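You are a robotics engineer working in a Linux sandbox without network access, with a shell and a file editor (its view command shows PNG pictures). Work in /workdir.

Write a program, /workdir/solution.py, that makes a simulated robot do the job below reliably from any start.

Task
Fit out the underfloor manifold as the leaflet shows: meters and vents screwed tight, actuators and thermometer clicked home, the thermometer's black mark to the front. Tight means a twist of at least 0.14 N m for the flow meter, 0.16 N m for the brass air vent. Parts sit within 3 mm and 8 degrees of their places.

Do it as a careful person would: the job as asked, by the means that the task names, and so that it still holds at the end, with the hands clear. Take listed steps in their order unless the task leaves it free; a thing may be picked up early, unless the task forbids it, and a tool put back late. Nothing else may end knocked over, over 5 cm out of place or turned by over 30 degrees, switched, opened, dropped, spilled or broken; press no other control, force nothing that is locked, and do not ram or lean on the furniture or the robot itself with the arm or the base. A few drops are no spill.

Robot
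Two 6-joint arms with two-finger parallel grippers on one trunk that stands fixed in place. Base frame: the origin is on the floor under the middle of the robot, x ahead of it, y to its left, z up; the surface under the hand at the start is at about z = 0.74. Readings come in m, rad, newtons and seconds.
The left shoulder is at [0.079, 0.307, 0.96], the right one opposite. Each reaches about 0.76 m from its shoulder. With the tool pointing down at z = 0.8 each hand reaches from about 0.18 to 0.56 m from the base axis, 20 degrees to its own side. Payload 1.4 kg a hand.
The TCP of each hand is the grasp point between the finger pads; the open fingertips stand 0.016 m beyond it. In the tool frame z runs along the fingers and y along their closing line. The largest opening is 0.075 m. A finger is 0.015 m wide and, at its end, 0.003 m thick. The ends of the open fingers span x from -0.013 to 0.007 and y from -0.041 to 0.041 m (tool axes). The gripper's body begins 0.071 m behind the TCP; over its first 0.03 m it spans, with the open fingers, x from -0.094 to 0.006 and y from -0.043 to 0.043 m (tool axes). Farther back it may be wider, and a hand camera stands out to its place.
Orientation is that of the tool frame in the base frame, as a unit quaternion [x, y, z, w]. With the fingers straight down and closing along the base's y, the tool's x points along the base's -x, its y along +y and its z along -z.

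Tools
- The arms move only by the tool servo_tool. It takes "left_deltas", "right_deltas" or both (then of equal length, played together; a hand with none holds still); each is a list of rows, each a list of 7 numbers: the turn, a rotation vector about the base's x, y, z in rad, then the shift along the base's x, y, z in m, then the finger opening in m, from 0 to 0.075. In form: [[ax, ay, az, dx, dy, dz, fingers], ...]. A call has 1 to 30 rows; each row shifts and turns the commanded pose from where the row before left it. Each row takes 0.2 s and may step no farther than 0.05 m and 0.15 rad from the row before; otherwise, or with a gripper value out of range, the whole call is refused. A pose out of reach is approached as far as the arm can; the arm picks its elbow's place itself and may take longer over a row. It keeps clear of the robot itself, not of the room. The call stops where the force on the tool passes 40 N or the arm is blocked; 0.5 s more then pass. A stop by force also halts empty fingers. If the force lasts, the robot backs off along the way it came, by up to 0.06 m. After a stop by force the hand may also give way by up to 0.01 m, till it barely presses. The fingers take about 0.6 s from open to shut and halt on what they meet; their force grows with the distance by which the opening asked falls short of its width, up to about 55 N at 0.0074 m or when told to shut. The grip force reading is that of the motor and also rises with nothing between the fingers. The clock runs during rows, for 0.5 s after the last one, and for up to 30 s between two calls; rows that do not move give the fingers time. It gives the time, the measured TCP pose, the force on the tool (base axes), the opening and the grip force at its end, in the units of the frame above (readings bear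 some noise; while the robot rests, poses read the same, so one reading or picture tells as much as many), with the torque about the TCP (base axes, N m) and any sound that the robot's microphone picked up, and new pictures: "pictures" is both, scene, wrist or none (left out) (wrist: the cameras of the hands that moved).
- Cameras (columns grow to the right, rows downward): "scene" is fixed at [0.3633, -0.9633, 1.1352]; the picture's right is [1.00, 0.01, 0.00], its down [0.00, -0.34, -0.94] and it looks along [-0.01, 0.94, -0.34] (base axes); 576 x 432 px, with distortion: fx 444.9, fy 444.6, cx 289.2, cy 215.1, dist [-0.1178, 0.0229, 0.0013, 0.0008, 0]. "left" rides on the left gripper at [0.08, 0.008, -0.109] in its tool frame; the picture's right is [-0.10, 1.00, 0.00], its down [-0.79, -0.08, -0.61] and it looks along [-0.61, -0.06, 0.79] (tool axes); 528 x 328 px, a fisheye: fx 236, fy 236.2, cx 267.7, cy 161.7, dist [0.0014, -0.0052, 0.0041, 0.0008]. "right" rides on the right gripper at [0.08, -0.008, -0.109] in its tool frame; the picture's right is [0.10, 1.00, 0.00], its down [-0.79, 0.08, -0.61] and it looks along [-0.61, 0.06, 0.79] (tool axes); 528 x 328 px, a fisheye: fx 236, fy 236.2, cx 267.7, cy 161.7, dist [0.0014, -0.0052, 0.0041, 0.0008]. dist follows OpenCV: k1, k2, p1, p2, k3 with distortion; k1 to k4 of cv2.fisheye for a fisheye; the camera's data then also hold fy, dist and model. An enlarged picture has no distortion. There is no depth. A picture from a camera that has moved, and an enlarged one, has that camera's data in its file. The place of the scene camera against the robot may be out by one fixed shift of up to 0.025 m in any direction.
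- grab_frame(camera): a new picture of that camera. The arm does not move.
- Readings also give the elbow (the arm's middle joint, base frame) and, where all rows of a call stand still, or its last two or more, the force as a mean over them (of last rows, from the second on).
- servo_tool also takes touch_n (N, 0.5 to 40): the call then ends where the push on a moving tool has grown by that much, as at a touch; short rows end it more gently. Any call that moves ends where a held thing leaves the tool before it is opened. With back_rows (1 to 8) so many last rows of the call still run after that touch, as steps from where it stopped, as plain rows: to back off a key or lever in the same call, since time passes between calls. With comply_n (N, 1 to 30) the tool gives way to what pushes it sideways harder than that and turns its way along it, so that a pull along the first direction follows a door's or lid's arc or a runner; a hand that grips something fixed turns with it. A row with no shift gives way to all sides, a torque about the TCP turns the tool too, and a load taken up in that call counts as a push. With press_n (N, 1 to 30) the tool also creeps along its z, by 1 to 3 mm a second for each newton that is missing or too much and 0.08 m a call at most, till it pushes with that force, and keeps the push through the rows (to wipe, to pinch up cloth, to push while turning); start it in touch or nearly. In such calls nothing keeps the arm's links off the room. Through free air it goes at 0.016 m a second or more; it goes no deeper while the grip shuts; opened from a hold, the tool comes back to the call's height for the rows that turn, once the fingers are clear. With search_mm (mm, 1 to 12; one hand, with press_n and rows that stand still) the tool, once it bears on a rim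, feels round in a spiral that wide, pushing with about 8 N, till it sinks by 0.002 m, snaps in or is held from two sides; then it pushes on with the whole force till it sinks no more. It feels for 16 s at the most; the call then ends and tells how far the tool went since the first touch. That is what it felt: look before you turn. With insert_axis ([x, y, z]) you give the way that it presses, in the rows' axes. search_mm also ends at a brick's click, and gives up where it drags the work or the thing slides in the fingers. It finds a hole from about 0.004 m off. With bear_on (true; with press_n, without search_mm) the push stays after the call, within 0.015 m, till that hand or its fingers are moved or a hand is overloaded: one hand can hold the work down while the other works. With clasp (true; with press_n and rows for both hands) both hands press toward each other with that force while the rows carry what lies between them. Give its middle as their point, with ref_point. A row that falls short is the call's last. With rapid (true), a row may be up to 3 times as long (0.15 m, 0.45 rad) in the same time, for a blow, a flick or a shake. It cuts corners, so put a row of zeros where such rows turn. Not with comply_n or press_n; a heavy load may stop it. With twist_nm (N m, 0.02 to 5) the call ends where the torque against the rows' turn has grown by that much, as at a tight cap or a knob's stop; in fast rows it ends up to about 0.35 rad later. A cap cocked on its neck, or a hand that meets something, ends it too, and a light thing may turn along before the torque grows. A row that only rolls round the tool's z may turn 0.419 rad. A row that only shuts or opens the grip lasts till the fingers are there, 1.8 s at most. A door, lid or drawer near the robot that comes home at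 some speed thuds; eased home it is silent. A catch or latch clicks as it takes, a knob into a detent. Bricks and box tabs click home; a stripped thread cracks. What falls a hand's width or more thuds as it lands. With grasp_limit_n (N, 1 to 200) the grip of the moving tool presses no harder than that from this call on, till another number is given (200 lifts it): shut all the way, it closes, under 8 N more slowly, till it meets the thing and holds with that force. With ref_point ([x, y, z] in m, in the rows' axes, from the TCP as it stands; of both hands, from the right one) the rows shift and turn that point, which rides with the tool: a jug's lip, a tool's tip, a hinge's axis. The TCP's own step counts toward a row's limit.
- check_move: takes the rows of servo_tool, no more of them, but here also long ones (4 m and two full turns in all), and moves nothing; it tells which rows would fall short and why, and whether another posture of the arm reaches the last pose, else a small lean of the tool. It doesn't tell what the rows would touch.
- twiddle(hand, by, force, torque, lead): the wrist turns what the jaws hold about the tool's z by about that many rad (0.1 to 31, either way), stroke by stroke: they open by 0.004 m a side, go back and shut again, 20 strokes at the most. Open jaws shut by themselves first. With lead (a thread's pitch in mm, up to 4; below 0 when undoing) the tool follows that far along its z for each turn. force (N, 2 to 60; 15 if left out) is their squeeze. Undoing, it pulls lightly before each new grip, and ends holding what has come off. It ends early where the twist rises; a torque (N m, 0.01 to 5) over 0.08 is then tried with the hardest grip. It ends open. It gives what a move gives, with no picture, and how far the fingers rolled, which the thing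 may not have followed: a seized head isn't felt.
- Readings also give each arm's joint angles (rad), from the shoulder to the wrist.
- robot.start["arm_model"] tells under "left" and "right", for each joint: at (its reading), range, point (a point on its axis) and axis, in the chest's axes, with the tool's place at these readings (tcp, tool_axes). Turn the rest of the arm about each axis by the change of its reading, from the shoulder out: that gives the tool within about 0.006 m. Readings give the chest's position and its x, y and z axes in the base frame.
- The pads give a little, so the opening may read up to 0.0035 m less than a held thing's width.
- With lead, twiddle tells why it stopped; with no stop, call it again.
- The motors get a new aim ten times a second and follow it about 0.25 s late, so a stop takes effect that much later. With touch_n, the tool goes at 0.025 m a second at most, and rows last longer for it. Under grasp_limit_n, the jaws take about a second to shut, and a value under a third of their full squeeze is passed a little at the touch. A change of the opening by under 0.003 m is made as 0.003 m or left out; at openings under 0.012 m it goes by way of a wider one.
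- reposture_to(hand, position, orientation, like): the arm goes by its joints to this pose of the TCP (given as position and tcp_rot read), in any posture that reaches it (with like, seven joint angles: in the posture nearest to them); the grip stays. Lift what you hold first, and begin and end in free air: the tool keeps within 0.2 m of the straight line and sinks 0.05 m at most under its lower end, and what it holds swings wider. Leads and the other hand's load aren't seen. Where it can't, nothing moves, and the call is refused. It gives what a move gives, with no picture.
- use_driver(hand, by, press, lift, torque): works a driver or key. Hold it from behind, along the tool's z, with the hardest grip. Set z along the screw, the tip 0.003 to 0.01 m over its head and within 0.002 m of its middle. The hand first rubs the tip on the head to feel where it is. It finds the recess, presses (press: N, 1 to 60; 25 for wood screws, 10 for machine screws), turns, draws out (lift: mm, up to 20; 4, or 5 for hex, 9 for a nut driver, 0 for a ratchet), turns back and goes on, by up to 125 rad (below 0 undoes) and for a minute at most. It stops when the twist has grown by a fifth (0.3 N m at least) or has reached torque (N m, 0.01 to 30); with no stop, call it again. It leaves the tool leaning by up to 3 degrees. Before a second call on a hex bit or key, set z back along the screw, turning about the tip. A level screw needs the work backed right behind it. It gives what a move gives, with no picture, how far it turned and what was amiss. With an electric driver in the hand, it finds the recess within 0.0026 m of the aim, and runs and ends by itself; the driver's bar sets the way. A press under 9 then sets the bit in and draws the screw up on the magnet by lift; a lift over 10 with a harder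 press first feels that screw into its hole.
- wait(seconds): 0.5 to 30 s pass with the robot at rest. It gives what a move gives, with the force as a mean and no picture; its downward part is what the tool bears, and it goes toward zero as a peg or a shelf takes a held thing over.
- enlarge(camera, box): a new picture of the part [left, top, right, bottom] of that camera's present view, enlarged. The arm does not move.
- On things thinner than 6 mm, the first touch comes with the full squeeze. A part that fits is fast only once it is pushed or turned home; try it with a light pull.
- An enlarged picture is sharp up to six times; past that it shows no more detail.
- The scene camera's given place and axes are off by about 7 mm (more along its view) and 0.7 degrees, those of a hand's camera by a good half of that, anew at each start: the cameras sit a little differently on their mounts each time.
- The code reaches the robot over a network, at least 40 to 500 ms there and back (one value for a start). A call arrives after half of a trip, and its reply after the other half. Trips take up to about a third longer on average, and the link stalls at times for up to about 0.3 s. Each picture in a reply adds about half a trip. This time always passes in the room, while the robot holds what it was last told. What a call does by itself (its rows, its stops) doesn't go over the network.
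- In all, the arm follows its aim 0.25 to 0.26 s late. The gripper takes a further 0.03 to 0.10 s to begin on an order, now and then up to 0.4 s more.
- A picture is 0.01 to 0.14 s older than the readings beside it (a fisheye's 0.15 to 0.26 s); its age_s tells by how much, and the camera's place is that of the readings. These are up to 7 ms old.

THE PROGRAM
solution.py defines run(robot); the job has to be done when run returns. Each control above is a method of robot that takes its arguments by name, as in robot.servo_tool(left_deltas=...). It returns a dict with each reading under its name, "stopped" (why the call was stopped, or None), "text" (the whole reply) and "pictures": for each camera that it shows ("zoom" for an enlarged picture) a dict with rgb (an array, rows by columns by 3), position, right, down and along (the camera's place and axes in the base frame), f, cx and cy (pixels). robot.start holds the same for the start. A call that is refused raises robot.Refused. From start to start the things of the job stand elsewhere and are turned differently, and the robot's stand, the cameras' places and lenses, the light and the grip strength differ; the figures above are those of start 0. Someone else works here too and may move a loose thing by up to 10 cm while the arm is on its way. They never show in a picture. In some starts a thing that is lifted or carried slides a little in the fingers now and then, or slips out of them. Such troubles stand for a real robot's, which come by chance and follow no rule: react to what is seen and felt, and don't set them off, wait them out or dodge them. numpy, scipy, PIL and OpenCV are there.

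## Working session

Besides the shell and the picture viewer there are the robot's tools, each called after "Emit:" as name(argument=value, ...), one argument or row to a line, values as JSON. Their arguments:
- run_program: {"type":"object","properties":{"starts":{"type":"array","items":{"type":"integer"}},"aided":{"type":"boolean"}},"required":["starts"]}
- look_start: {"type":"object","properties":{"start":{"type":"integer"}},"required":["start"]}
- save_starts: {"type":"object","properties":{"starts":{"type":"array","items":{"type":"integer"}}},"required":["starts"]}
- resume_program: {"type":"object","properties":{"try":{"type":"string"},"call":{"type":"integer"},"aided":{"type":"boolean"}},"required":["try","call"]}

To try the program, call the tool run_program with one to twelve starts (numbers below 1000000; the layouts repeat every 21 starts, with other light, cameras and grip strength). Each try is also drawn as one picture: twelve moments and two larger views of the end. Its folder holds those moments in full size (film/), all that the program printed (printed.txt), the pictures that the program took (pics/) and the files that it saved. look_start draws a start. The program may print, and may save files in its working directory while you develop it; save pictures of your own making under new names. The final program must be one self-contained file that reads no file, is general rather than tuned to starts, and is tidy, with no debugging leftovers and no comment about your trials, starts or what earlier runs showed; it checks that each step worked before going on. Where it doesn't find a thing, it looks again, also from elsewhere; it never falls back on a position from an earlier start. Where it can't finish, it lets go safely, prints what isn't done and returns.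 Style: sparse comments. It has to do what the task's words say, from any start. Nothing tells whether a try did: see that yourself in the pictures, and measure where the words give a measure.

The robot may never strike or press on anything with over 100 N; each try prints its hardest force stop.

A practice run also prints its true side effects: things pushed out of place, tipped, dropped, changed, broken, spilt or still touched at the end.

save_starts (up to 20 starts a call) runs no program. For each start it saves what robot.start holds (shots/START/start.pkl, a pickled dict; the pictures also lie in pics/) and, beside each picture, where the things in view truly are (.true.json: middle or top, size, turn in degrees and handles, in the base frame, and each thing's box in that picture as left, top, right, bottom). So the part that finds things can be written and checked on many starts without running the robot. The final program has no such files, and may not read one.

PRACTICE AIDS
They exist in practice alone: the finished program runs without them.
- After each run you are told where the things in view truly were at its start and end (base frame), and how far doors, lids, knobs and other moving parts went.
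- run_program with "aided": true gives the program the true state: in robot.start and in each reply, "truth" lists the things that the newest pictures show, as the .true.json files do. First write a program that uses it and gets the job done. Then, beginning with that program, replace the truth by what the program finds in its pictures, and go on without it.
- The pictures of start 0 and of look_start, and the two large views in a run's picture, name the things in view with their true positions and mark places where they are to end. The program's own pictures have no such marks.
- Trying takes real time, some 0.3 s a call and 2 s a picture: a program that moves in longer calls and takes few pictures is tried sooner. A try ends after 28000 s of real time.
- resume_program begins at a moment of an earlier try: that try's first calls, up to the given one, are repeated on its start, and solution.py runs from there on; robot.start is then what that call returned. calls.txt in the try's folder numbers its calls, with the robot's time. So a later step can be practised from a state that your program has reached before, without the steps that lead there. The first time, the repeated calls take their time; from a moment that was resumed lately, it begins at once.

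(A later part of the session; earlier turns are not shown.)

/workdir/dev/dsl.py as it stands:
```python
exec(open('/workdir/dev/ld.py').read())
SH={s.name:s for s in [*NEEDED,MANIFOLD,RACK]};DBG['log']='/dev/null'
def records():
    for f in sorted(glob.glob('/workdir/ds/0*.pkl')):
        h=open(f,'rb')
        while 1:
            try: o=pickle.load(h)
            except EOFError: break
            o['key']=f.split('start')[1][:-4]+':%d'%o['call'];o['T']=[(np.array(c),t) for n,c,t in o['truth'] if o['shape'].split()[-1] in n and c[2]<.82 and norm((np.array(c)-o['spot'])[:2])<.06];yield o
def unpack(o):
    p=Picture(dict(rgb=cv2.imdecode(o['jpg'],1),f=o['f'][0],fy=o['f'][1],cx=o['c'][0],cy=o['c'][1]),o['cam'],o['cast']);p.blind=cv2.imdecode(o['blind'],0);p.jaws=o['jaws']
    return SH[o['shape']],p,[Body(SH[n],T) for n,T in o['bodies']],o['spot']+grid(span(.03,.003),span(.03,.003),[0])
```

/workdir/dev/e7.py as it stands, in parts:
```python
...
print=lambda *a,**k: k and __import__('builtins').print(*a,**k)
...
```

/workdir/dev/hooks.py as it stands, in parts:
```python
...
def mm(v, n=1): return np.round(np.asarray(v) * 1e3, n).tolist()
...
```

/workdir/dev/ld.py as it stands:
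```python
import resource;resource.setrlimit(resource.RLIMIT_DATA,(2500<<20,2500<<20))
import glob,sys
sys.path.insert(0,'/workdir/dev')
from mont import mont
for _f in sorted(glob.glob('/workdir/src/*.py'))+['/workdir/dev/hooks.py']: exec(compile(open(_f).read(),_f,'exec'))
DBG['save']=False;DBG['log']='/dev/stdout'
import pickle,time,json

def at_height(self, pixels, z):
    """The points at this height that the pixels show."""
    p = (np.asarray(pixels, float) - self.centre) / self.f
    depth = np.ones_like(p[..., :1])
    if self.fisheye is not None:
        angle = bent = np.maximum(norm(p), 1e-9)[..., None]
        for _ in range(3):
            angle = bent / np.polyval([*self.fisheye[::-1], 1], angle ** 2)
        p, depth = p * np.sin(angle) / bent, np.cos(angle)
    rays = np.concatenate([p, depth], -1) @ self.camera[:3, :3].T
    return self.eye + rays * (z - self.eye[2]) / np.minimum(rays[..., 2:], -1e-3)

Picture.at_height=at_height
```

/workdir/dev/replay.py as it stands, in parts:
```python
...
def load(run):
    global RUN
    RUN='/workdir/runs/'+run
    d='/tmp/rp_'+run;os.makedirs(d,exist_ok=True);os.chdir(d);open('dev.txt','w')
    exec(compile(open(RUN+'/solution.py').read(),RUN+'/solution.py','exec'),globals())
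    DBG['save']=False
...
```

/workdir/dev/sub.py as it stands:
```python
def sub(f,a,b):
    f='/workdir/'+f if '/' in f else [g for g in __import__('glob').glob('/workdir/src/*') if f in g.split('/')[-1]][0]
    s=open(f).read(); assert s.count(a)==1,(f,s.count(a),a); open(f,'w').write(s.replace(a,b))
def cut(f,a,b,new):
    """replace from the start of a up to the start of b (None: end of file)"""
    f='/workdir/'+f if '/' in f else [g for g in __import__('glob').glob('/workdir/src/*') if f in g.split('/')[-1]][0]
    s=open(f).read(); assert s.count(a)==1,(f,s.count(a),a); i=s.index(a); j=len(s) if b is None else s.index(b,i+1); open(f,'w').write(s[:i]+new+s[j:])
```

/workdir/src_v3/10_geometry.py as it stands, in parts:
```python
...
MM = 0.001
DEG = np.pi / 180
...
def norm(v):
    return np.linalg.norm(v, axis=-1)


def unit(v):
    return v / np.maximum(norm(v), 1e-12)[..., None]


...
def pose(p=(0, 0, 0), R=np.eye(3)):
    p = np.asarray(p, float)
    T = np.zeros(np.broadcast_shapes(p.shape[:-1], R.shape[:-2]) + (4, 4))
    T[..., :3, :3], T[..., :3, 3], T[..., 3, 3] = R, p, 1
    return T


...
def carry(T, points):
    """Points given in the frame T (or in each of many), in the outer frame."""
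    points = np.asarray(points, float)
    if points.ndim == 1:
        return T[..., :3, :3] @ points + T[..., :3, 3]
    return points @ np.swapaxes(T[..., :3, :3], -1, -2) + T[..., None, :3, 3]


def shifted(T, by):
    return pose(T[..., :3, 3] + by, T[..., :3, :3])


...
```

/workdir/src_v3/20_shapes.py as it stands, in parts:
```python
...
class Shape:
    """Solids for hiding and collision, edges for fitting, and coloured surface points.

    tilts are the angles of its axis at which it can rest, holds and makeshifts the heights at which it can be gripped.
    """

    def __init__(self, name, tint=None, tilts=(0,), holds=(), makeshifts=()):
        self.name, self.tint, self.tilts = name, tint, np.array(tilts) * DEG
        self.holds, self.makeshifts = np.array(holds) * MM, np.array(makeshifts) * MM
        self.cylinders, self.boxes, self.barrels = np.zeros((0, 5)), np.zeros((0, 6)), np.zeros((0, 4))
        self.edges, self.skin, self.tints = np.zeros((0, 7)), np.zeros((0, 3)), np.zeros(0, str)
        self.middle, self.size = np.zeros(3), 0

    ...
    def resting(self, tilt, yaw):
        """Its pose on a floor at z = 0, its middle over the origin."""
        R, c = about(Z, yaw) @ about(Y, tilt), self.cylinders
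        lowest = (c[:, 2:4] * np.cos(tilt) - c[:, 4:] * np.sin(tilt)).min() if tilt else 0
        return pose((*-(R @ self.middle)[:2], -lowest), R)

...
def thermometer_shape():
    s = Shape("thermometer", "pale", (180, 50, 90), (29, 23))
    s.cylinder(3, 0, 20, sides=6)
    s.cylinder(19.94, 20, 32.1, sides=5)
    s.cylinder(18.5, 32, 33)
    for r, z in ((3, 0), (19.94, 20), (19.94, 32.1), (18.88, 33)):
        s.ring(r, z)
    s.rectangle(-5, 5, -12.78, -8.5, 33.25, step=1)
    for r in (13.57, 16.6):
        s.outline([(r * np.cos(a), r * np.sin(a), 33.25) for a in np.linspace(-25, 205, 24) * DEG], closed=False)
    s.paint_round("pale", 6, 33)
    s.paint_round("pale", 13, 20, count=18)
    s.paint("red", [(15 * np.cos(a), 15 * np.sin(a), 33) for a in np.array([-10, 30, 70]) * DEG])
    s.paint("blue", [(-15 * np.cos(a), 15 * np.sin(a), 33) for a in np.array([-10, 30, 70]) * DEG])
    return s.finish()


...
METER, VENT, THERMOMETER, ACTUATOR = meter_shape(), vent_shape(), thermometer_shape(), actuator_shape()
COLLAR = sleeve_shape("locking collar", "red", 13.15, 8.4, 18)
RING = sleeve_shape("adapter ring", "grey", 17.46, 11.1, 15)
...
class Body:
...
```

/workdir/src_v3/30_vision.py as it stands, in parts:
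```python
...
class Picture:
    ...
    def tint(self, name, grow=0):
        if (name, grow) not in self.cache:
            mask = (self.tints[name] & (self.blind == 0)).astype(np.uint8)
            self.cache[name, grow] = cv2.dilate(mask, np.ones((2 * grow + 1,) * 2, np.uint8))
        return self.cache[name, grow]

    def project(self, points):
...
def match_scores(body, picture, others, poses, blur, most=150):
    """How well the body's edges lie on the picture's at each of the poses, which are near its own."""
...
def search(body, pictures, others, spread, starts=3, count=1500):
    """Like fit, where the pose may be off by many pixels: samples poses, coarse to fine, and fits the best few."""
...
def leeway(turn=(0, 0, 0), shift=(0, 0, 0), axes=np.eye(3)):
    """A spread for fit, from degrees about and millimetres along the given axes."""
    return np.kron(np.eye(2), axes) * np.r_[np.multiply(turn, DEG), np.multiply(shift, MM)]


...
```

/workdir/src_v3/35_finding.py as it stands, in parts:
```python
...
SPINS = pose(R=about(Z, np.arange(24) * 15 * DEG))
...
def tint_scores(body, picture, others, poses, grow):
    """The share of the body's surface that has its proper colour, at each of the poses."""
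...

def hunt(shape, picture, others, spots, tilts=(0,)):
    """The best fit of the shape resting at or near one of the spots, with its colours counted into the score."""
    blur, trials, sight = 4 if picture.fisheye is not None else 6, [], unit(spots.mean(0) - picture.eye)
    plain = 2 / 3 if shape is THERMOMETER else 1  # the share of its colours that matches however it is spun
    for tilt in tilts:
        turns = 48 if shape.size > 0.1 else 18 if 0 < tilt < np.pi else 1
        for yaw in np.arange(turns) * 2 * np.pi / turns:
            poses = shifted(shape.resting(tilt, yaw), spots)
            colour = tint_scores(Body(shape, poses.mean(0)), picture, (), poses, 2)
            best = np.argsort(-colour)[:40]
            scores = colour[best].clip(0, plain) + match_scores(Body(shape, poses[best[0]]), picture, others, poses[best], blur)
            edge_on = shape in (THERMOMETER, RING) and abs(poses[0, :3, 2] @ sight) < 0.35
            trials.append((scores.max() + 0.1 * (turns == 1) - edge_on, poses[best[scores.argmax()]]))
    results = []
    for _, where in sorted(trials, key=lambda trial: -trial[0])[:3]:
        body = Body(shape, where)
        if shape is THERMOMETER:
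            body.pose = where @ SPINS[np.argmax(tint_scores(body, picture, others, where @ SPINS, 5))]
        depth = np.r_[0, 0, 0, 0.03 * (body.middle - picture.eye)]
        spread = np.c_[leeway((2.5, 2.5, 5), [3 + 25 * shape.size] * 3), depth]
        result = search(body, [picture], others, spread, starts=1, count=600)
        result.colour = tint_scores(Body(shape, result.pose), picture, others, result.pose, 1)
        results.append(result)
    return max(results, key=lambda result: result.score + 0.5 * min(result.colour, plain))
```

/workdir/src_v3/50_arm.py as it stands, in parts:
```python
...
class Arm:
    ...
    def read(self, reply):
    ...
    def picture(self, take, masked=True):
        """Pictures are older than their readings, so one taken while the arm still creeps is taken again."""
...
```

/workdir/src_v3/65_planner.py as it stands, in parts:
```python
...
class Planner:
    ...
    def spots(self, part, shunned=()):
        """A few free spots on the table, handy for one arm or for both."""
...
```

```bash
cd /workdir && pkill -f ds2.py; python - <<'E'
exec(open('dev/sub.py').read())
cut('35_','def hunt(',None,'''def edge_on(body, picture):
    """A disc seen from its edge looks like a piece of any strip."""
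    return body.shape in (THERMOMETER, RING) and abs(body.pose[:3, 2] @ unit(body.middle - picture.eye)) < 0.22


def spill(body, picture):
    """The share of a band round the body's outline that has the body's own colour."""
    hull = cv2.convexHull(picture.project(carry(body.pose, body.shape.edges[:, :3])).astype(np.int32))
    band, width = np.zeros_like(picture.blind), int(4 * MM * picture.f[0] / norm(body.middle - picture.eye)) + 1
    cv2.polylines(band, [hull], True, 1, 3 * width)
    cv2.polylines(band, [hull], True, 0, width)
    cv2.fillPoly(band, [hull], 0)
    return picture.tint(body.shape.tint)[band > picture.blind].sum() / ((band > picture.blind).sum() + 1)


def likely_fits(shape, picture, others, spots, tilts, count, play):
    """A few fits of the shape resting at or near one of the spots."""
    blur, trials = 4 if picture.fisheye is not None else 6, []
    for tilt in tilts:
        turns = 48 if shape.size > 0.1 else 18 if 0 < tilt < np.pi else 1
        for yaw in np.arange(turns) * 2 * np.pi / turns:
            poses = shifted(shape.resting(tilt, yaw), spots)
            colour = tint_scores(Body(shape, poses.mean(0)), picture, (), poses, 2)
            best = np.argsort(-colour)[:40]
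            scores = colour[best].clip(0, shape.plain) + match_scores(Body(shape, poses[best[0]]), picture, others, poses[best], blur)
            body = Body(shape, poses[best[scores.argmax()]])
            trials.append((scores.max() + 0.1 * (turns == 1) - edge_on(body, picture), body))
    for _, body in sorted(trials, key=lambda trial: -trial[0])[:count]:
        if shape is THERMOMETER:
            body.pose = body.pose @ SPINS[np.argmax(tint_scores(body, picture, others, body.pose @ SPINS, 5))]
        depth = np.r_[0, 0, 0, 0.03 * (body.middle - picture.eye)]
        result = search(body, [picture], others, np.c_[leeway(play, [3 + 25 * shape.size] * 3), depth], starts=1, count=600)
        body.pose = result.pose
        result.colour = tint_scores(body, picture, others, body.pose, 1)
        result.score *= not edge_on(body, picture)
        yield result


def hunt(shape, picture, others, spots, tilts=(0,)):
    results = likely_fits(shape, picture, others, spots, tilts, 3, (2.5, 2.5, 5))
    return max(results, key=lambda result: result.score + 0.5 * min(result.colour, shape.plain))


def rummage(shape, picture, others, spots):
    """A convincing fit, if there is one, of a part that has fallen and may lean on something."""
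    def merit(result):
        return (result.count >= 60) * (result.score + 0.25 * min(result.colour, 0.8) - 0.5 * spill(Body(shape, result.pose), picture))

    leaning = np.array((35, 65) if shape in (COLLAR, RING) else (70, 120)) * DEG
    best = max(likely_fits(shape, picture, others, spots, np.r_[shape.tilts, leaning], 8, (7, 7, 7)), key=merit)
    return best if merit(best) > 0.68 else None
''')
sub('20_','''    tilts are the angles of its axis at which it can rest, holds and makeshifts the heights at which it can be gripped.
''','''    tilts are the angles of its axis at which it can rest, holds and makeshifts the heights at which it can be gripped,
    and plain is the share of its colours that matches however it is spun.
''')
sub('20_','''makeshifts=()):
        self.name, self.tint, self.tilts = name, tint, np.array(tilts) * DEG''','''makeshifts=(), plain=1):
        self.name, self.tint, self.plain, self.tilts = name, tint, plain, np.array(tilts) * DEG''')
sub('20_','(180, 50, 90), (29, 23))','(180, 50, 90), (29, 23), plain=2 / 3)')
E
cat > dev/ds5.py <<'E'
exec(open('/workdir/dev/dsl.py').read())
import collections
if len(sys.argv)>1:
    k=int(sys.argv[1]);f=open('/workdir/ds/q%d.res'%k,'wb');R=list(records());rng=np.random.default_rng(0);R=[R[i] for i in rng.permutation(len(R))];n=collections.Counter();Q=[]
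    for o in R:
        g=o['g']=o['shape'],(o['key'].split(':')[0],*np.round(min(o['T'],key=lambda t:norm(t[0]-o['spot']))[0]*100).astype(int).tolist()) if o['T'] else (o['ok'],);n[g]+=1
        if n[g]<=(300 if not o['T'] else 10 if 'meter' in g[0][-6:] and 'flow' in g[0] else 40): Q.append(o)
    Q.sort(key=lambda o:not(o['T'] or o['ok']))
    for o in Q[k::2]:
        sh,p,ot,sp=unpack(o);t=time.process_time();r=rummage(sh,p,ot,sp);t=time.process_time()-t;h=hunt(sh,p,ot,sp,sh.tilts);b=Body(sh,h.pose)
        pickle.dump((o['key'],o['g'],o['ok'],not(h.score<(.42 if b.upright else .49) or h.colour<.7 or h.count<30),r and (round(np.degrees(np.arccos(r.pose[2,2]))),mm(Body(sh,r.pose).middle,0)),t,spill(b,p)),f);f.flush()
else:
    G=collections.defaultdict(list)
    for f in glob.glob('/workdir/ds/q*.res'):
        h=open(f,'rb')
        while 1:
            try: r=pickle.load(h);G[r[1]].append(r)
            except Exception: break
    for g,v in sorted(G.items(),key=str):
        c=[sum(bool(x[i]) for x in v) for i in(2,3,4)]
        if len(g[1])==1 or min(c)<.6*len(v): print(g,len(v),'old,hunt,rummage',c,'t%.1f'%np.mean([x[5] for x in v]),[(x[0],x[3],x[4],round(x[6],2)) for x in v if x[3] or x[4]][:6] if len(g[1])==1 and g!=('actuator',(True,)) else '')
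E
export OMP_NUM_THREADS=1 OPENBLAS_NUM_THREADS=1; for k in 0 1; do (nohup python dev/ds5.py $k >/tmp/ds5_$k.log 2>&1 &); done; sleep 570; cat /tmp/ds5_*.log
```

```text
(no output)
```

```bash
cd /workdir; for i in $(seq 56); do pgrep -f "dev/ds5.py [01]" >/dev/null || break; sleep 10; done; python dev/ds5.py | sed 's/np.float64//g; s/\.0\([],]\)/\1/g; s/, /,/g'
```

```text
('actuator',('6',44,-15,76)) 2 old,hunt,rummage [1,1,1] t0.7 
('actuator',(False,)) 182 old,hunt,rummage [0,1,7] t0.8 [('2:1781',True,(2,[639,-248,767]),(0.0)),('8:2135',False,(92,[496,-273,759]),(0.0)),('2:147',False,(1,[483,-319,767]),(0.0)),('8:2140',False,(92,[495,-274,759]),(0.0)),('2:23',False,(92,[693,-341,761]),(0.0)),('8:34',False,(92,[593,-288,761]),(0.0))]
('actuator',(True,)) 86 old,hunt,rummage [86,86,85] t0.8 
('adapter ring',('10',30,-16,75)) 2 old,hunt,rummage [2,2,1] t0.8 
('adapter ring',('10',48,-21,76)) 33 old,hunt,rummage [0,0,7] t0.6 
('adapter ring',('10',48,-43,75)) 7 old,hunt,rummage [3,4,3] t0.5 
('adapter ring',('2',37,-31,75)) 8 old,hunt,rummage [3,3,7] t0.7 
('adapter ring',('2',46,-8,77)) 40 old,hunt,rummage [21,22,9] t0.7 
('adapter ring',('2',49,-13,76)) 4 old,hunt,rummage [2,3,2] t0.7 
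('adapter ring',('2',51,-11,78)) 40 old,hunt,rummage [12,19,8] t0.6 
('adapter ring',('6',31,-1,76)) 40 old,hunt,rummage [0,0,0] t0.7 
('adapter ring',('6',45,5,76)) 40 old,hunt,rummage [19,18,33] t0.7 
('adapter ring',(False,)) 300 old,hunt,rummage [0,5,2] t0.6 [('8:57',True,None,(0.24)),('6:3571',True,None,(0.11)),('6:4156',True,None,(0.24)),('10:3236',True,None,(0.24)),('6:3547',True,None,(0.15)),('6:3891',False,(35,[504,-421,762]),(0.02))]
('adapter ring',(True,)) 14 old,hunt,rummage [14,9,2] t0.7 [('2:2208',True,None,(0.57)),('2:3169',True,None,(0.56)),('2:2707',True,None,(0.55)),('2:2387',True,None,(0.56)),('8:1731',True,(1,[483,-72,744]),(0.0)),('10:3246',True,None,(0.43))]
('air vent',('10',43,-23,77)) 1 old,hunt,rummage [1,0,1] t0.7 
('air vent',('10',50,-11,79)) 2 old,hunt,rummage [1,1,1] t0.7 
('air vent',('6',36,61,76)) 2 old,hunt,rummage [1,1,2] t0.6 
('air vent',('6',51,32,76)) 2 old,hunt,rummage [1,1,2] t0.7 
('air vent',(False,)) 170 old,hunt,rummage [0,0,0] t0.7 []
('flow meter',('10',69,5,75)) 2 old,hunt,rummage [1,1,1] t0.8 
('flow meter',('6',49,39,76)) 10 old,hunt,rummage [0,0,10] t0.8 
('flow meter',('6',60,44,75)) 4 old,hunt,rummage [2,2,4] t0.8 
('flow meter',('6',70,47,75)) 3 old,hunt,rummage [1,1,3] t0.7 
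('flow meter',(False,)) 154 old,hunt,rummage [0,0,0] t0.8 []
('locking collar',('6',46,0,77)) 12 old,hunt,rummage [1,1,8] t0.6 
('locking collar',('6',53,-16,75)) 5 old,hunt,rummage [1,1,1] t0.6 
('locking collar',('8',44,8,77)) 1 old,hunt,rummage [1,1,0] t0.6 
('thermometer',('10',56,30,78)) 6 old,hunt,rummage [1,1,2] t0.8 
('thermometer',('2',36,55,75)) 2 old,hunt,rummage [1,1,1] t0.8 
('thermometer',('2',54,29,78)) 2 old,hunt,rummage [1,2,2] t0.8 
('thermometer',('6',41,36,76)) 6 old,hunt,rummage [1,1,1] t0.8 
('thermometer',('6',50,33,76)) 14 old,hunt,rummage [1,5,7] t0.9 
('thermometer',('8',59,42,78)) 1 old,hunt,rummage [1,1,0] t0.8 
('thermometer',(False,)) 300 old,hunt,rummage [0,0,0] t0.9 []
('thermometer',(True,)) 3 old,hunt,rummage [3,1,0] t0.8 [('10:1934',True,None,(0.78))]
```

```bash
cd /workdir && wc -l src/*.py && cat src/35_finding.py
```

```text
   150 src/10_geometry.py
   337 src/20_shapes.py
   229 src/30_vision.py
   113 src/35_finding.py
   125 src/40_calibration.py
   101 src/45_bench.py
   218 src/50_arm.py
   204 src/60_worker.py
   268 src/65_planner.py
   548 src/70_fitter.py
  2293 total


# ---------------------------------------------------------------- finding things by colour and outline

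SPINS = pose(R=about(Z, np.arange(24) * 15 * DEG))


def workspace(step):
    return grid(np.arange(0.17, 0.82, step), span(0.68, step), [TABLE])


def colour_cast(data, tool, gap):
    """Gains that give the table top its usual colour."""
    picture = Picture(data, camera_pose(data))
    picture.mask_hand(tool, gap, 8 * MM)
    points = grid(np.arange(0.32, 0.7, 0.01), span(0.5, 0.01), [TABLE])
    colours = picture.at(picture.rgb, picture.project(points[picture.sees(points)])) + 1.0
    if len(colours) < 50:
        return np.ones(3)
    return np.exp(np.clip((0.16, 0, -0.22) - np.median(np.log(colours / colours[:, 1:2]), 0), -0.15, 0.15))


def tint_scores(body, picture, others, poses, grow):
    """The share of the body's surface that has its proper colour, at each of the poses."""
    points = carry(body.pose, body.shape.skin)
    facing = ~np.any([b.hides(points, picture.eye, -0.4 * MM) for b in (body, *others)], 0)
    pixels, tints = picture.project(carry(poses, body.shape.skin[facing])), body.shape.tints[facing]
    free = picture.at(picture.blind, pixels) == 0
    hits = sum((picture.at(picture.tint(t, grow), pixels[..., tints == t, :]) * free[..., tints == t]).sum(-1) for t in set(tints))
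    return hits / np.maximum(free.sum(-1), 0.6 * len(tints) + 1)


def suspects(shape, picture, others, spots):
    """Those of the spots where the picture shows a patch of the shape's colour and size that no known body explains."""
    def share(tint, points):
        pixels = picture.project(spots[:, None] + points)
        return picture.at(picture.tint(tint), pixels).sum(1) / np.maximum((picture.at(picture.blind, pixels) == 0).sum(1), 11)

    up, core, halo = Z * shape.radius, circle(0.7 * shape.radius, 16), circle(2.4 * shape.radius, 16)
    spots = spots[(norm(spots - picture.eye) < 0.62) & (picture.at(picture.tint(shape.tint, 8), picture.project(spots + up)) > 0)]
    inside, outside = share(shape.tint, up + core), share(shape.tint, up + halo)
    if shape.tint == "white":
        inside += share("blue", up + core)
    if shape is THERMOMETER:
        inside = 0.3 * inside + 0.8 * share(shape.tint, up + 0.6 * core)
    order = np.argsort(outside - inside)
    spots = spots[order[((inside > 0.7) & (outside < 0.35) & (share("wood", up + halo) + share("brown", up + halo) > 0.3))[order]]]
    for other in others:
        spots = spots[~other.hides(spots + up, picture.eye, 3 * MM)]
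    found = []
    while len(spots):
        found.append(spots[0])
        spots = spots[norm(spots - spots[0]) > 2.2 * shape.radius]
    return found


def expanses(shape, picture):
    """The spots round which the picture shows most of a large shape's colour."""
    spots, around = workspace(0.015), np.r_[circle(0.3 * shape.size, 8), circle(0.6 * shape.size, 8)] + 0.02 * Z
    return spots[np.argsort(-picture.at(picture.tint(shape.tint, 2), picture.project(spots[:, None] + around)).mean(1))[:500]]


def edge_on(body, picture):
    """A disc seen from its edge looks like a piece of any strip."""
    return body.shape in (THERMOMETER, RING) and abs(body.pose[:3, 2] @ unit(body.middle - picture.eye)) < 0.22


def spill(body, picture):
    """The share of a band round the body's outline that has the body's own colour."""
    hull = cv2.convexHull(picture.project(carry(body.pose, body.shape.edges[:, :3])).astype(np.int32))
    band, width = np.zeros_like(picture.blind), int(4 * MM * picture.f[0] / norm(body.middle - picture.eye)) + 1
    cv2.polylines(band, [hull], True, 1, 3 * width)
    cv2.polylines(band, [hull], True, 0, width)
    cv2.fillPoly(band, [hull], 0)
    return picture.tint(body.shape.tint)[band > picture.blind].sum() / ((band > picture.blind).sum() + 1)


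def likely_fits(shape, picture, others, spots, tilts, count, play):
    """A few fits of the shape resting at or near one of the spots."""
    blur, trials = 4 if picture.fisheye is not None else 6, []
    for tilt in tilts:
        turns = 48 if shape.size > 0.1 else 18 if 0 < tilt < np.pi else 1
        for yaw in np.arange(turns) * 2 * np.pi / turns:
            poses = shifted(shape.resting(tilt, yaw), spots)
            colour = tint_scores(Body(shape, poses.mean(0)), picture, (), poses, 2)
            best = np.argsort(-colour)[:40]
            scores = colour[best].clip(0, shape.plain) + match_scores(Body(shape, poses[best[0]]), picture, others, poses[best], blur)
            body = Body(shape, poses[best[scores.argmax()]])
            trials.append((scores.max() + 0.1 * (turns == 1) - edge_on(body, picture), body))
    for _, body in sorted(trials, key=lambda trial: -trial[0])[:count]:
        if shape is THERMOMETER:
            body.pose = body.pose @ SPINS[np.argmax(tint_scores(body, picture, others, body.pose @ SPINS, 5))]
        depth = np.r_[0, 0, 0, 0.03 * (body.middle - picture.eye)]
        result = search(body, [picture], others, np.c_[leeway(play, [3 + 25 * shape.size] * 3), depth], starts=1, count=600)
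        body.pose = result.pose
        result.colour = tint_scores(body, picture, others, body.pose, 1)
        result.score *= not edge_on(body, picture)
        yield result


def hunt(shape, picture, others, spots, tilts=(0,)):
    results = likely_fits(shape, picture, others, spots, tilts, 3, (2.5, 2.5, 5))
    return max(results, key=lambda result: result.score + 0.5 * min(result.colour, shape.plain))


def rummage(shape, picture, others, spots):
    """A convincing fit, if there is one, of a part that has fallen and may lean on something."""
    def merit(result):
        return (result.count >= 60) * (result.score + 0.25 * min(result.colour, 0.8) - 0.5 * spill(Body(shape, result.pose), picture))

    leaning = np.array((35, 65) if shape in (COLLAR, RING) else (70, 120)) * DEG
    best = max(likely_fits(shape, picture, others, spots, np.r_[shape.tilts, leaning], 8, (7, 7, 7)), key=merit)
    return best if merit(best) > 0.68 else None
```

```bash
cd /workdir && cat src/45_bench.py src/60_worker.py
```

```text
# ---------------------------------------------------------------- what stands on the table

class Bench:
    CELL = 0.005
    CELLS = np.stack(np.meshgrid(np.arange(0.1, 0.9, CELL), span(0.72, CELL), TABLE, indexing="ij"), -1)[:, :, 0]

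    def __init__(self):
        self.manifold, self.rack, self.parts = None, None, []
        self.may_lie = {ACTUATOR, METER, VENT, THERMOMETER}
        self.stand = Body(STAND, np.eye(4))
        self.bare = np.zeros(self.CELLS.shape[:2], bool)
        self.depths = np.zeros(self.bare.shape)

    @property
    def bodies(self):
        return [body for body in (self.manifold, self.rack, self.stand, *self.parts) if body]

    def of(self, shape):
        return [part for part in self.parts if part.shape is shape]

    @property
    def loose(self):
        return [part for part in self.parts if not part.holder]

    def assembly(self, holder):
        """The holder as one body with the parts that sit fast in it, and all other bodies."""
        load = [p for p in self.parts if p.holder is holder and p.shape not in (COLLAR, RING)]
        shape = holder.shape.laden([(p.shape, p.offset[:3, 3]) for p in load])
        return Body(shape, holder.pose), [body for body in self.bodies if body is not holder and body not in load]

    def move(self, holder, where):
        holder.pose = where
        for part in self.parts:
            if part.holder is holder:
                part.pose = where @ part.offset

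    def floor(self, points):
        """The points moved up or down onto the table, the manifold's plate or the rack."""
        points = points * (1, 1, 0) + TABLE * Z
        for body, height in ((self.manifold, 18 * MM), (self.rack, 20 * MM)):
            if body:
                points[body.covers(points), 2] += height
        return points

    def lay(self, part, eye, tilt=None):
        """The pose of a part seen from eye, put to rest along the line of sight."""
        axis, shape = part.pose[:3, 2], part.shape
        tilt = tilt or np.arccos(np.clip(axis[2], -1, 1))
        rest = shape.resting(0 if tilt < 15 * DEG else tilt, heading(axis))
        turned = swung(part.pose, np.cross(axis, rest[:3, 2]), part.middle)
        height = self.floor(part.middle[None])[0, 2] + carry(rest, shape.middle)[2]
        sight = part.middle - eye
        return shifted(turned, sight * (height - part.middle[2]) / sight[2])

    def chart(self, picture):
        """Notes where the picture shows table top. The rest is off the table or taken by unknown things."""
        def depth(mask):
            return cv2.distanceTransform(mask.astype(np.uint8), cv2.DIST_L2, 5) * self.CELL

        cells = self.CELLS
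        wood = (picture.at(picture.tint("wood"), picture.project(cells)) > 0) & (norm(cells - picture.eye) < 0.65)
        self.bare |= depth(depth(wood) < 0.012) < 0.012
        for body in filter(None, (self.manifold, self.rack)):
            self.bare |= body.covers(cells)
        top = depth(depth(~self.bare) < 0.045) > 0.045
        self.depths = depth(top) - depth(~top)

    def inland(self, points):
        """How far the points lie within the known table top."""
        index = np.clip(np.rint((points - self.CELLS[0, 0])[..., :2] / self.CELL), 0, np.array(self.bare.shape) - 1).astype(int)
        return self.depths[index[..., 0], index[..., 1]]

    def trespass(self, poses, cloud):
        """How deep the cloud would be in the unknown things at the back, taken as slopes like the leaflet's."""
        points = carry(poses, cloud[::5])
        heights = TABLE + np.minimum(0.02 - 2 * self.inland(points), 0.3)
        return np.where(points[..., 0] > 0.52, heights - points[..., 2], 0).max(1).clip(0) / 2

    def elbow_room(self, points, ignore=()):
        """The level distance of points on the table from the nearest thing."""
        others = [body for body in self.bodies if body not in ignore]
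        return np.min([body.distance(points + 0.012 * Z, 1) for body in others], 0)

    def clearance(self, poses, cloud, ignore=(), within=0.02):
        """The least distance of the cloud from all things at each of the poses; that from the table counts threefold."""
        if len(poses) > 150:
            return np.concatenate([self.clearance(half, cloud, ignore, within) for half in np.array_split(poses, 2)])
        points = carry(poses, cloud)
        least = np.minimum(within, 3 * (points[..., 2].min(1) - TABLE))
        index, which = np.nonzero(points[..., 2] < TABLE + 0.17 + within)
        x, y, z = lower = points[index, which].T.copy()
        first, last = lower.min(1, initial=9), lower.max(1, initial=-9)
        for body in self.bodies:
            low, high = body.bounds(within)
            if body not in ignore and (low < last).all() and (high > first).all():
                near = (z < high[2]) & (x > low[0]) & (x < high[0]) & (y > low[1]) & (y < high[1])
                if near.any():
                    np.minimum.at(least, index[near], body.distance(np.c_[x[near], y[near], z[near]], within))
        return least


# ---------------------------------------------------------------- getting about and keeping track of things

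class Worker:
    def __init__(self, robot):
        self.calibration, self.bench = Calibration(), Bench()
        self.arms = [Arm(robot, name, self.calibration) for name in ("right", "left")]
        self.active, self.disoriented = self.arms[1], False

    def travel(self, arm, target):
        """Goes to the target over everything in the way; the other arm first makes room."""
        if arm is not self.active:
            self.park(self.arms[arm is self.arms[0]])
            self.active = arm
        self.cross(arm, target)

    def park(self, arm):
        if norm(arm.tool[:3, 3] - arm.berth[:3, 3]) > 0.04:
            self.cross(arm, arm.berth)

    def cross(self, arm, target):
        start, ways, heights = arm.goal, [], TABLE + np.array([0, 0.11, 0.15, 0.19, 0.22, 0.25, 0.28])
        above = [[arm.aloft(end, height) for height in np.unique(heights.clip(end[2, 3]))] for end in (start, target)]
        for corners in sorted(itertools.product(*above), key=lambda pair: pair[0][2, 3] + pair[1][2, 3]):
            path = arm.sweep([start, *corners, target])
            clear = self.bench.clearance(np.r_[[start], path], arm.cloud, [arm.held], 0.03)
            between = np.minimum(norm(path[:, :3, 3] - start[:3, 3]), norm(path[:, :3, 3] - target[:3, 3]))
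            lack = (np.minimum(0.025, min(clear[0], clear[-1]) - MM + 0.15 * between) - clear[1:]).max()
            ways.append((lack, path))
            if lack <= 0:
                break
        if not arm.follow(min(ways, key=lambda way: way[0])[1], rest=2):
            raise Trouble(f"the {arm.name} arm was held up on its way")
        arm.aim = nudged(arm.aim, 0.3 * twist_between(arm.aim, arm.reading))

    def see_fingers(self, arm):
        picture, sensitivity = arm.zoom(arm.tool[:3, 3], 0.055, masked=False), self.calibration.finger_sensitivity
        result = search(Body(fingertip_shape(arm.gap), arm.tool), [picture], [], self.calibration.spread(sensitivity(arm), factor=1.3))
        if result.score > 0.55:
            self.calibration.learn(arm, result, lambda: arm.tool, sensitivity)

    def track(self, arm, picture):
        """Corrects the arm's calibration and the manifold's place by a picture of the manifold."""
        calibration, (whole, others) = self.calibration, self.bench.assembly(self.bench.manifold)
        result = search(whole, [picture], others, calibration.spread(calibration.manifold_sensitivity(arm), factor=1.5))
        if result.score < 0.39 or result.count < 80:
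            return False
        calibration.learn(arm, result, lambda: calibration.manifold, calibration.manifold_sensitivity)
        self.bench.move(self.bench.manifold, calibration.manifold)
        arm.restate(picture)
        return True

    def orient(self, arm):
        self.disoriented = not self.track(arm, arm.look())
        if self.disoriented:
            raise Trouble("the manifold is not where it was")

    def observe(self, arm, body, picture):
        """Corrects the place of a body that rests on something, and with it the arm's calibration."""
        calibration, others = self.calibration, [b for b in self.bench.bodies if b is not body and b.holder is not body]
        round_ = body.upright and body.shape in NEEDED and body.shape is not THERMOMETER
        freedom = leeway([0.3 if body.upright else 1.5] * 2 + [0 if round_ else 5], (6, 6, 0.8))

        def sensitivity(arm):
            return calibration.sensitivity(arm, body.pose[:3, 3])

        result = search(body, [picture], others, calibration.spread(sensitivity(arm), freedom, 1.5))
        colour = tint_scores(Body(body.shape, result.pose), picture, others, result.pose, 1)
        if result.score < np.interp(colour, (0, 0.5, 0.9), (0.6, 0.42, 0.34)) or result.count < 25:
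            return False
        self.bench.move(body, calibration.learn(arm, result, lambda: body.pose, sensitivity, freedom))
        arm.restate(picture)
        return True

    def views(self, arm, points, count):
        """Pictures from one place after another, each showing the most of the points that were seen least."""
        poses, sample = arm.lookouts(), Picture(arm.lens, arm.mount)
        poses = poses[self.bench.trespass(poses, arm.cloud) == 0]
        sample.mask_hand(np.eye(4), arm.WIDE, 5 * MM)
        local = carry(inv(poses), points)
        pixels = sample.project(local)
        shown = (sample.at(sample.blind, pixels) == 0) * np.interp(pixels[..., 1], (10, 30, 130, 200), (0, 1, 1, 0.2))
        shown /= 1 + (norm(local - sample.eye) / 0.45) ** 5
        if self.bench.manifold:
            block = Body(BARS, self.bench.manifold.pose)
            shown *= [~block.hides(points, eye, 0) | block.covers(points) for eye in carry(poses, sample.eye)]
        wanted, joints = np.ones(len(points)), inverse(arm.base, poses)[0]
        for _ in range(count):
            best = np.argmax(shown @ wanted / (1 + 0.1 * norm(joints - arm.q)))
            if not arm.held:
                arm.opening = arm.WIDE
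            self.travel(arm, poses[best])
            if not arm.held and self.calibration.finger_doubt(arm) > MM:
                self.see_fingers(arm)
            yield arm.look()
            wanted *= 1 - 0.9 * shown[best] / (shown[best].max() + 1e-9)
            shown[norm(joints - joints[best]) < 0.6] = 0

    def find_manifold(self, arm):
        centre = self.bench.manifold.middle if self.bench.manifold else np.array([0.5, 0.03, 0.8])
        sightings = 0
        for picture in self.views(arm, centre + grid(span(0.12, 0.03), span(0.21, 0.03), [0]), 8):
            if not (self.bench.manifold and self.track(arm, picture)):
                result = hunt(MANIFOLD, picture, [], expanses(MANIFOLD, picture))
                if result.score < 0.41 or result.colour < 0.7:
                    continue
                self.calibration.move_manifold(result.pose, 0.02, 0.05)
                self.bench.manifold = self.bench.manifold or Body(MANIFOLD, result.pose)
                self.bench.move(self.bench.manifold, self.calibration.manifold)
                sightings = 0
                if not self.track(arm, picture):
                    continue
            sightings += 1
            if sightings == 2:
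                self.disoriented = False
                return self.take_stock(arm, picture)
        raise Trouble("the manifold is not to be seen")

    def see_rack(self, arm, picture):
        bench = self.bench
        load = [(p.shape, p.offset[:3, 3]) for p in bench.parts if p.holder is bench.rack] if bench.rack else RACK_HOLES
        rack = bench.rack or Body(RACK, None)
        rack.shape, before = RACK.laden(load), rack.pose
        seen = bench.rack and self.observe(arm, rack, picture)
        if not seen:
            result = hunt(rack.shape, picture, [bench.manifold], expanses(RACK, picture))
            rack.pose = pose((*result.pose[:2, 3], TABLE), about(Z, heading(result.pose[:3, 0])))
            seen = result.score > 0.42 and result.colour > 0.65 and self.observe(arm, rack, picture)
        rack.shape, rack.pose = RACK, rack.pose if seen else before
        if seen and not bench.rack:
            bench.rack = rack
            for shape, offset in load:
                bench.parts.append(Body(shape, rack.pose @ pose(offset)))
                bench.parts[-1].attach(rack)
        return seen

    def take_stock(self, arm, picture, within=1.0):
        """Forgets parts that are no longer where they were, and looks closely at anything that may be a part."""
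        bench, present = self.bench, []
        bench.chart(picture)
        for part in bench.loose:
            others = [body for body in bench.bodies if body is not part]
            if norm(part.middle - picture.eye) < 0.33 and picture.sees(part.middle + circle(0.02, 8), others).all():
                around = shifted(part.pose, grid(span(0.024, 0.004), span(0.024, 0.004), [0]))
                if tint_scores(part, picture, others, around, 1).max() < 0.5:
                    bench.parts.remove(part)
                elif norm(part.middle - arm.tool[:3, 3]) > 0.16 or self.observe(arm, part, picture):
                    present.append(part)
        spots = bench.floor(bench.CELLS[(bench.depths > -0.02) & (norm(bench.CELLS - arm.tool[:3, 3]) < within)])
        spots = spots[np.min([norm(spots - each.base) for each in self.arms], 0) < 0.79]
        for shape in NEEDED if bench.rack else (COLLAR, ACTUATOR, RING):
            inland = spots if shape is COLLAR else spots[bench.inland(spots) > 0.015]
            for spot in suspects(shape, picture, bench.bodies, inland)[:6]:
                wanted = self.missing([shape]) or any(p.shape is shape and p not in present
                                                      and norm(p.middle - spot) < 0.13 for p in bench.loose)
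                if wanted and picture.sees(spot[None] + Z * shape.radius, bench.bodies)[0]:
                    self.identify(arm, shape, spot, present)

    def identify(self, arm, shape, spot, present):
        bench, picture = self.bench, arm.zoom(spot + Z * shape.radius, 0.06)
        rivals = sorted((p for p in bench.loose if p.shape is shape and p not in present), key=lambda p: norm(p.middle - spot))
        others = [body for body in bench.bodies if body not in rivals]
        spots = spot + grid(span(0.03, 0.003), span(0.03, 0.003), [0])
        result = hunt(shape, picture, others, spots, shape.tilts if shape in bench.may_lie else [0])
        holes = [carry(bench.rack.pose, offset) for kind, offset in RACK_HOLES if kind is shape]
        lodged = [hunt(shape, picture, others, hole[None]) for hole in holes if norm(hole - spot) < 0.04]
        best = max([result, *lodged], key=lambda each: each.score + 0.5 * each.colour)
        part = Body(shape, best.pose)
        taken = any(body.distance(part.middle[None], 1) < 4 * MM for body in others if body is not bench.rack)
        if taken or best.score < (0.42 if part.upright else 0.49) or best.colour < 0.7 or best.count < 30:
            return
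        if rivals and (len(bench.of(shape)) >= NEEDED[shape] or norm(rivals[0].middle - part.middle) < 0.04):
            bench.parts.remove(rivals[0])
            if norm(rivals[0].middle - part.middle) < 0.02:
                part, rivals[0].pose = rivals[0], part.pose
        if best is result:
            part.pose = bench.lay(part, picture.eye)
        else:
            part.pose = pose(min(holes, key=lambda hole: norm(hole - part.middle)), about(Z, heading(part.pose[:3, 0])))
            part.attach(bench.rack)
        bench.parts.append(part)
        present.append(part)

    def missing(self, shapes=NEEDED):
        return [shape for shape in shapes if sum(part.mishaps < 3 for part in self.bench.of(shape)) < NEEDED[shape]]

    def scan(self, arm, points, count, shapes=NEEDED):
        for picture in self.views(arm, points, count):
            self.track(arm, picture)
            if not self.bench.rack:
                self.see_rack(arm, picture)
            self.take_stock(arm, picture)
            if not self.missing(shapes):
                return

    @staticmethod
    def half(arm):
        return grid(np.arange(0.22, 0.78, 0.04), np.arange(-0.1, 0.6, 0.04) * arm.side, [TABLE + 0.01])

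    def survey(self, count, shapes=NEEDED):
        for arm in self.arms:
            if self.missing(shapes):
                self.scan(arm, self.half(arm), count, shapes)
```

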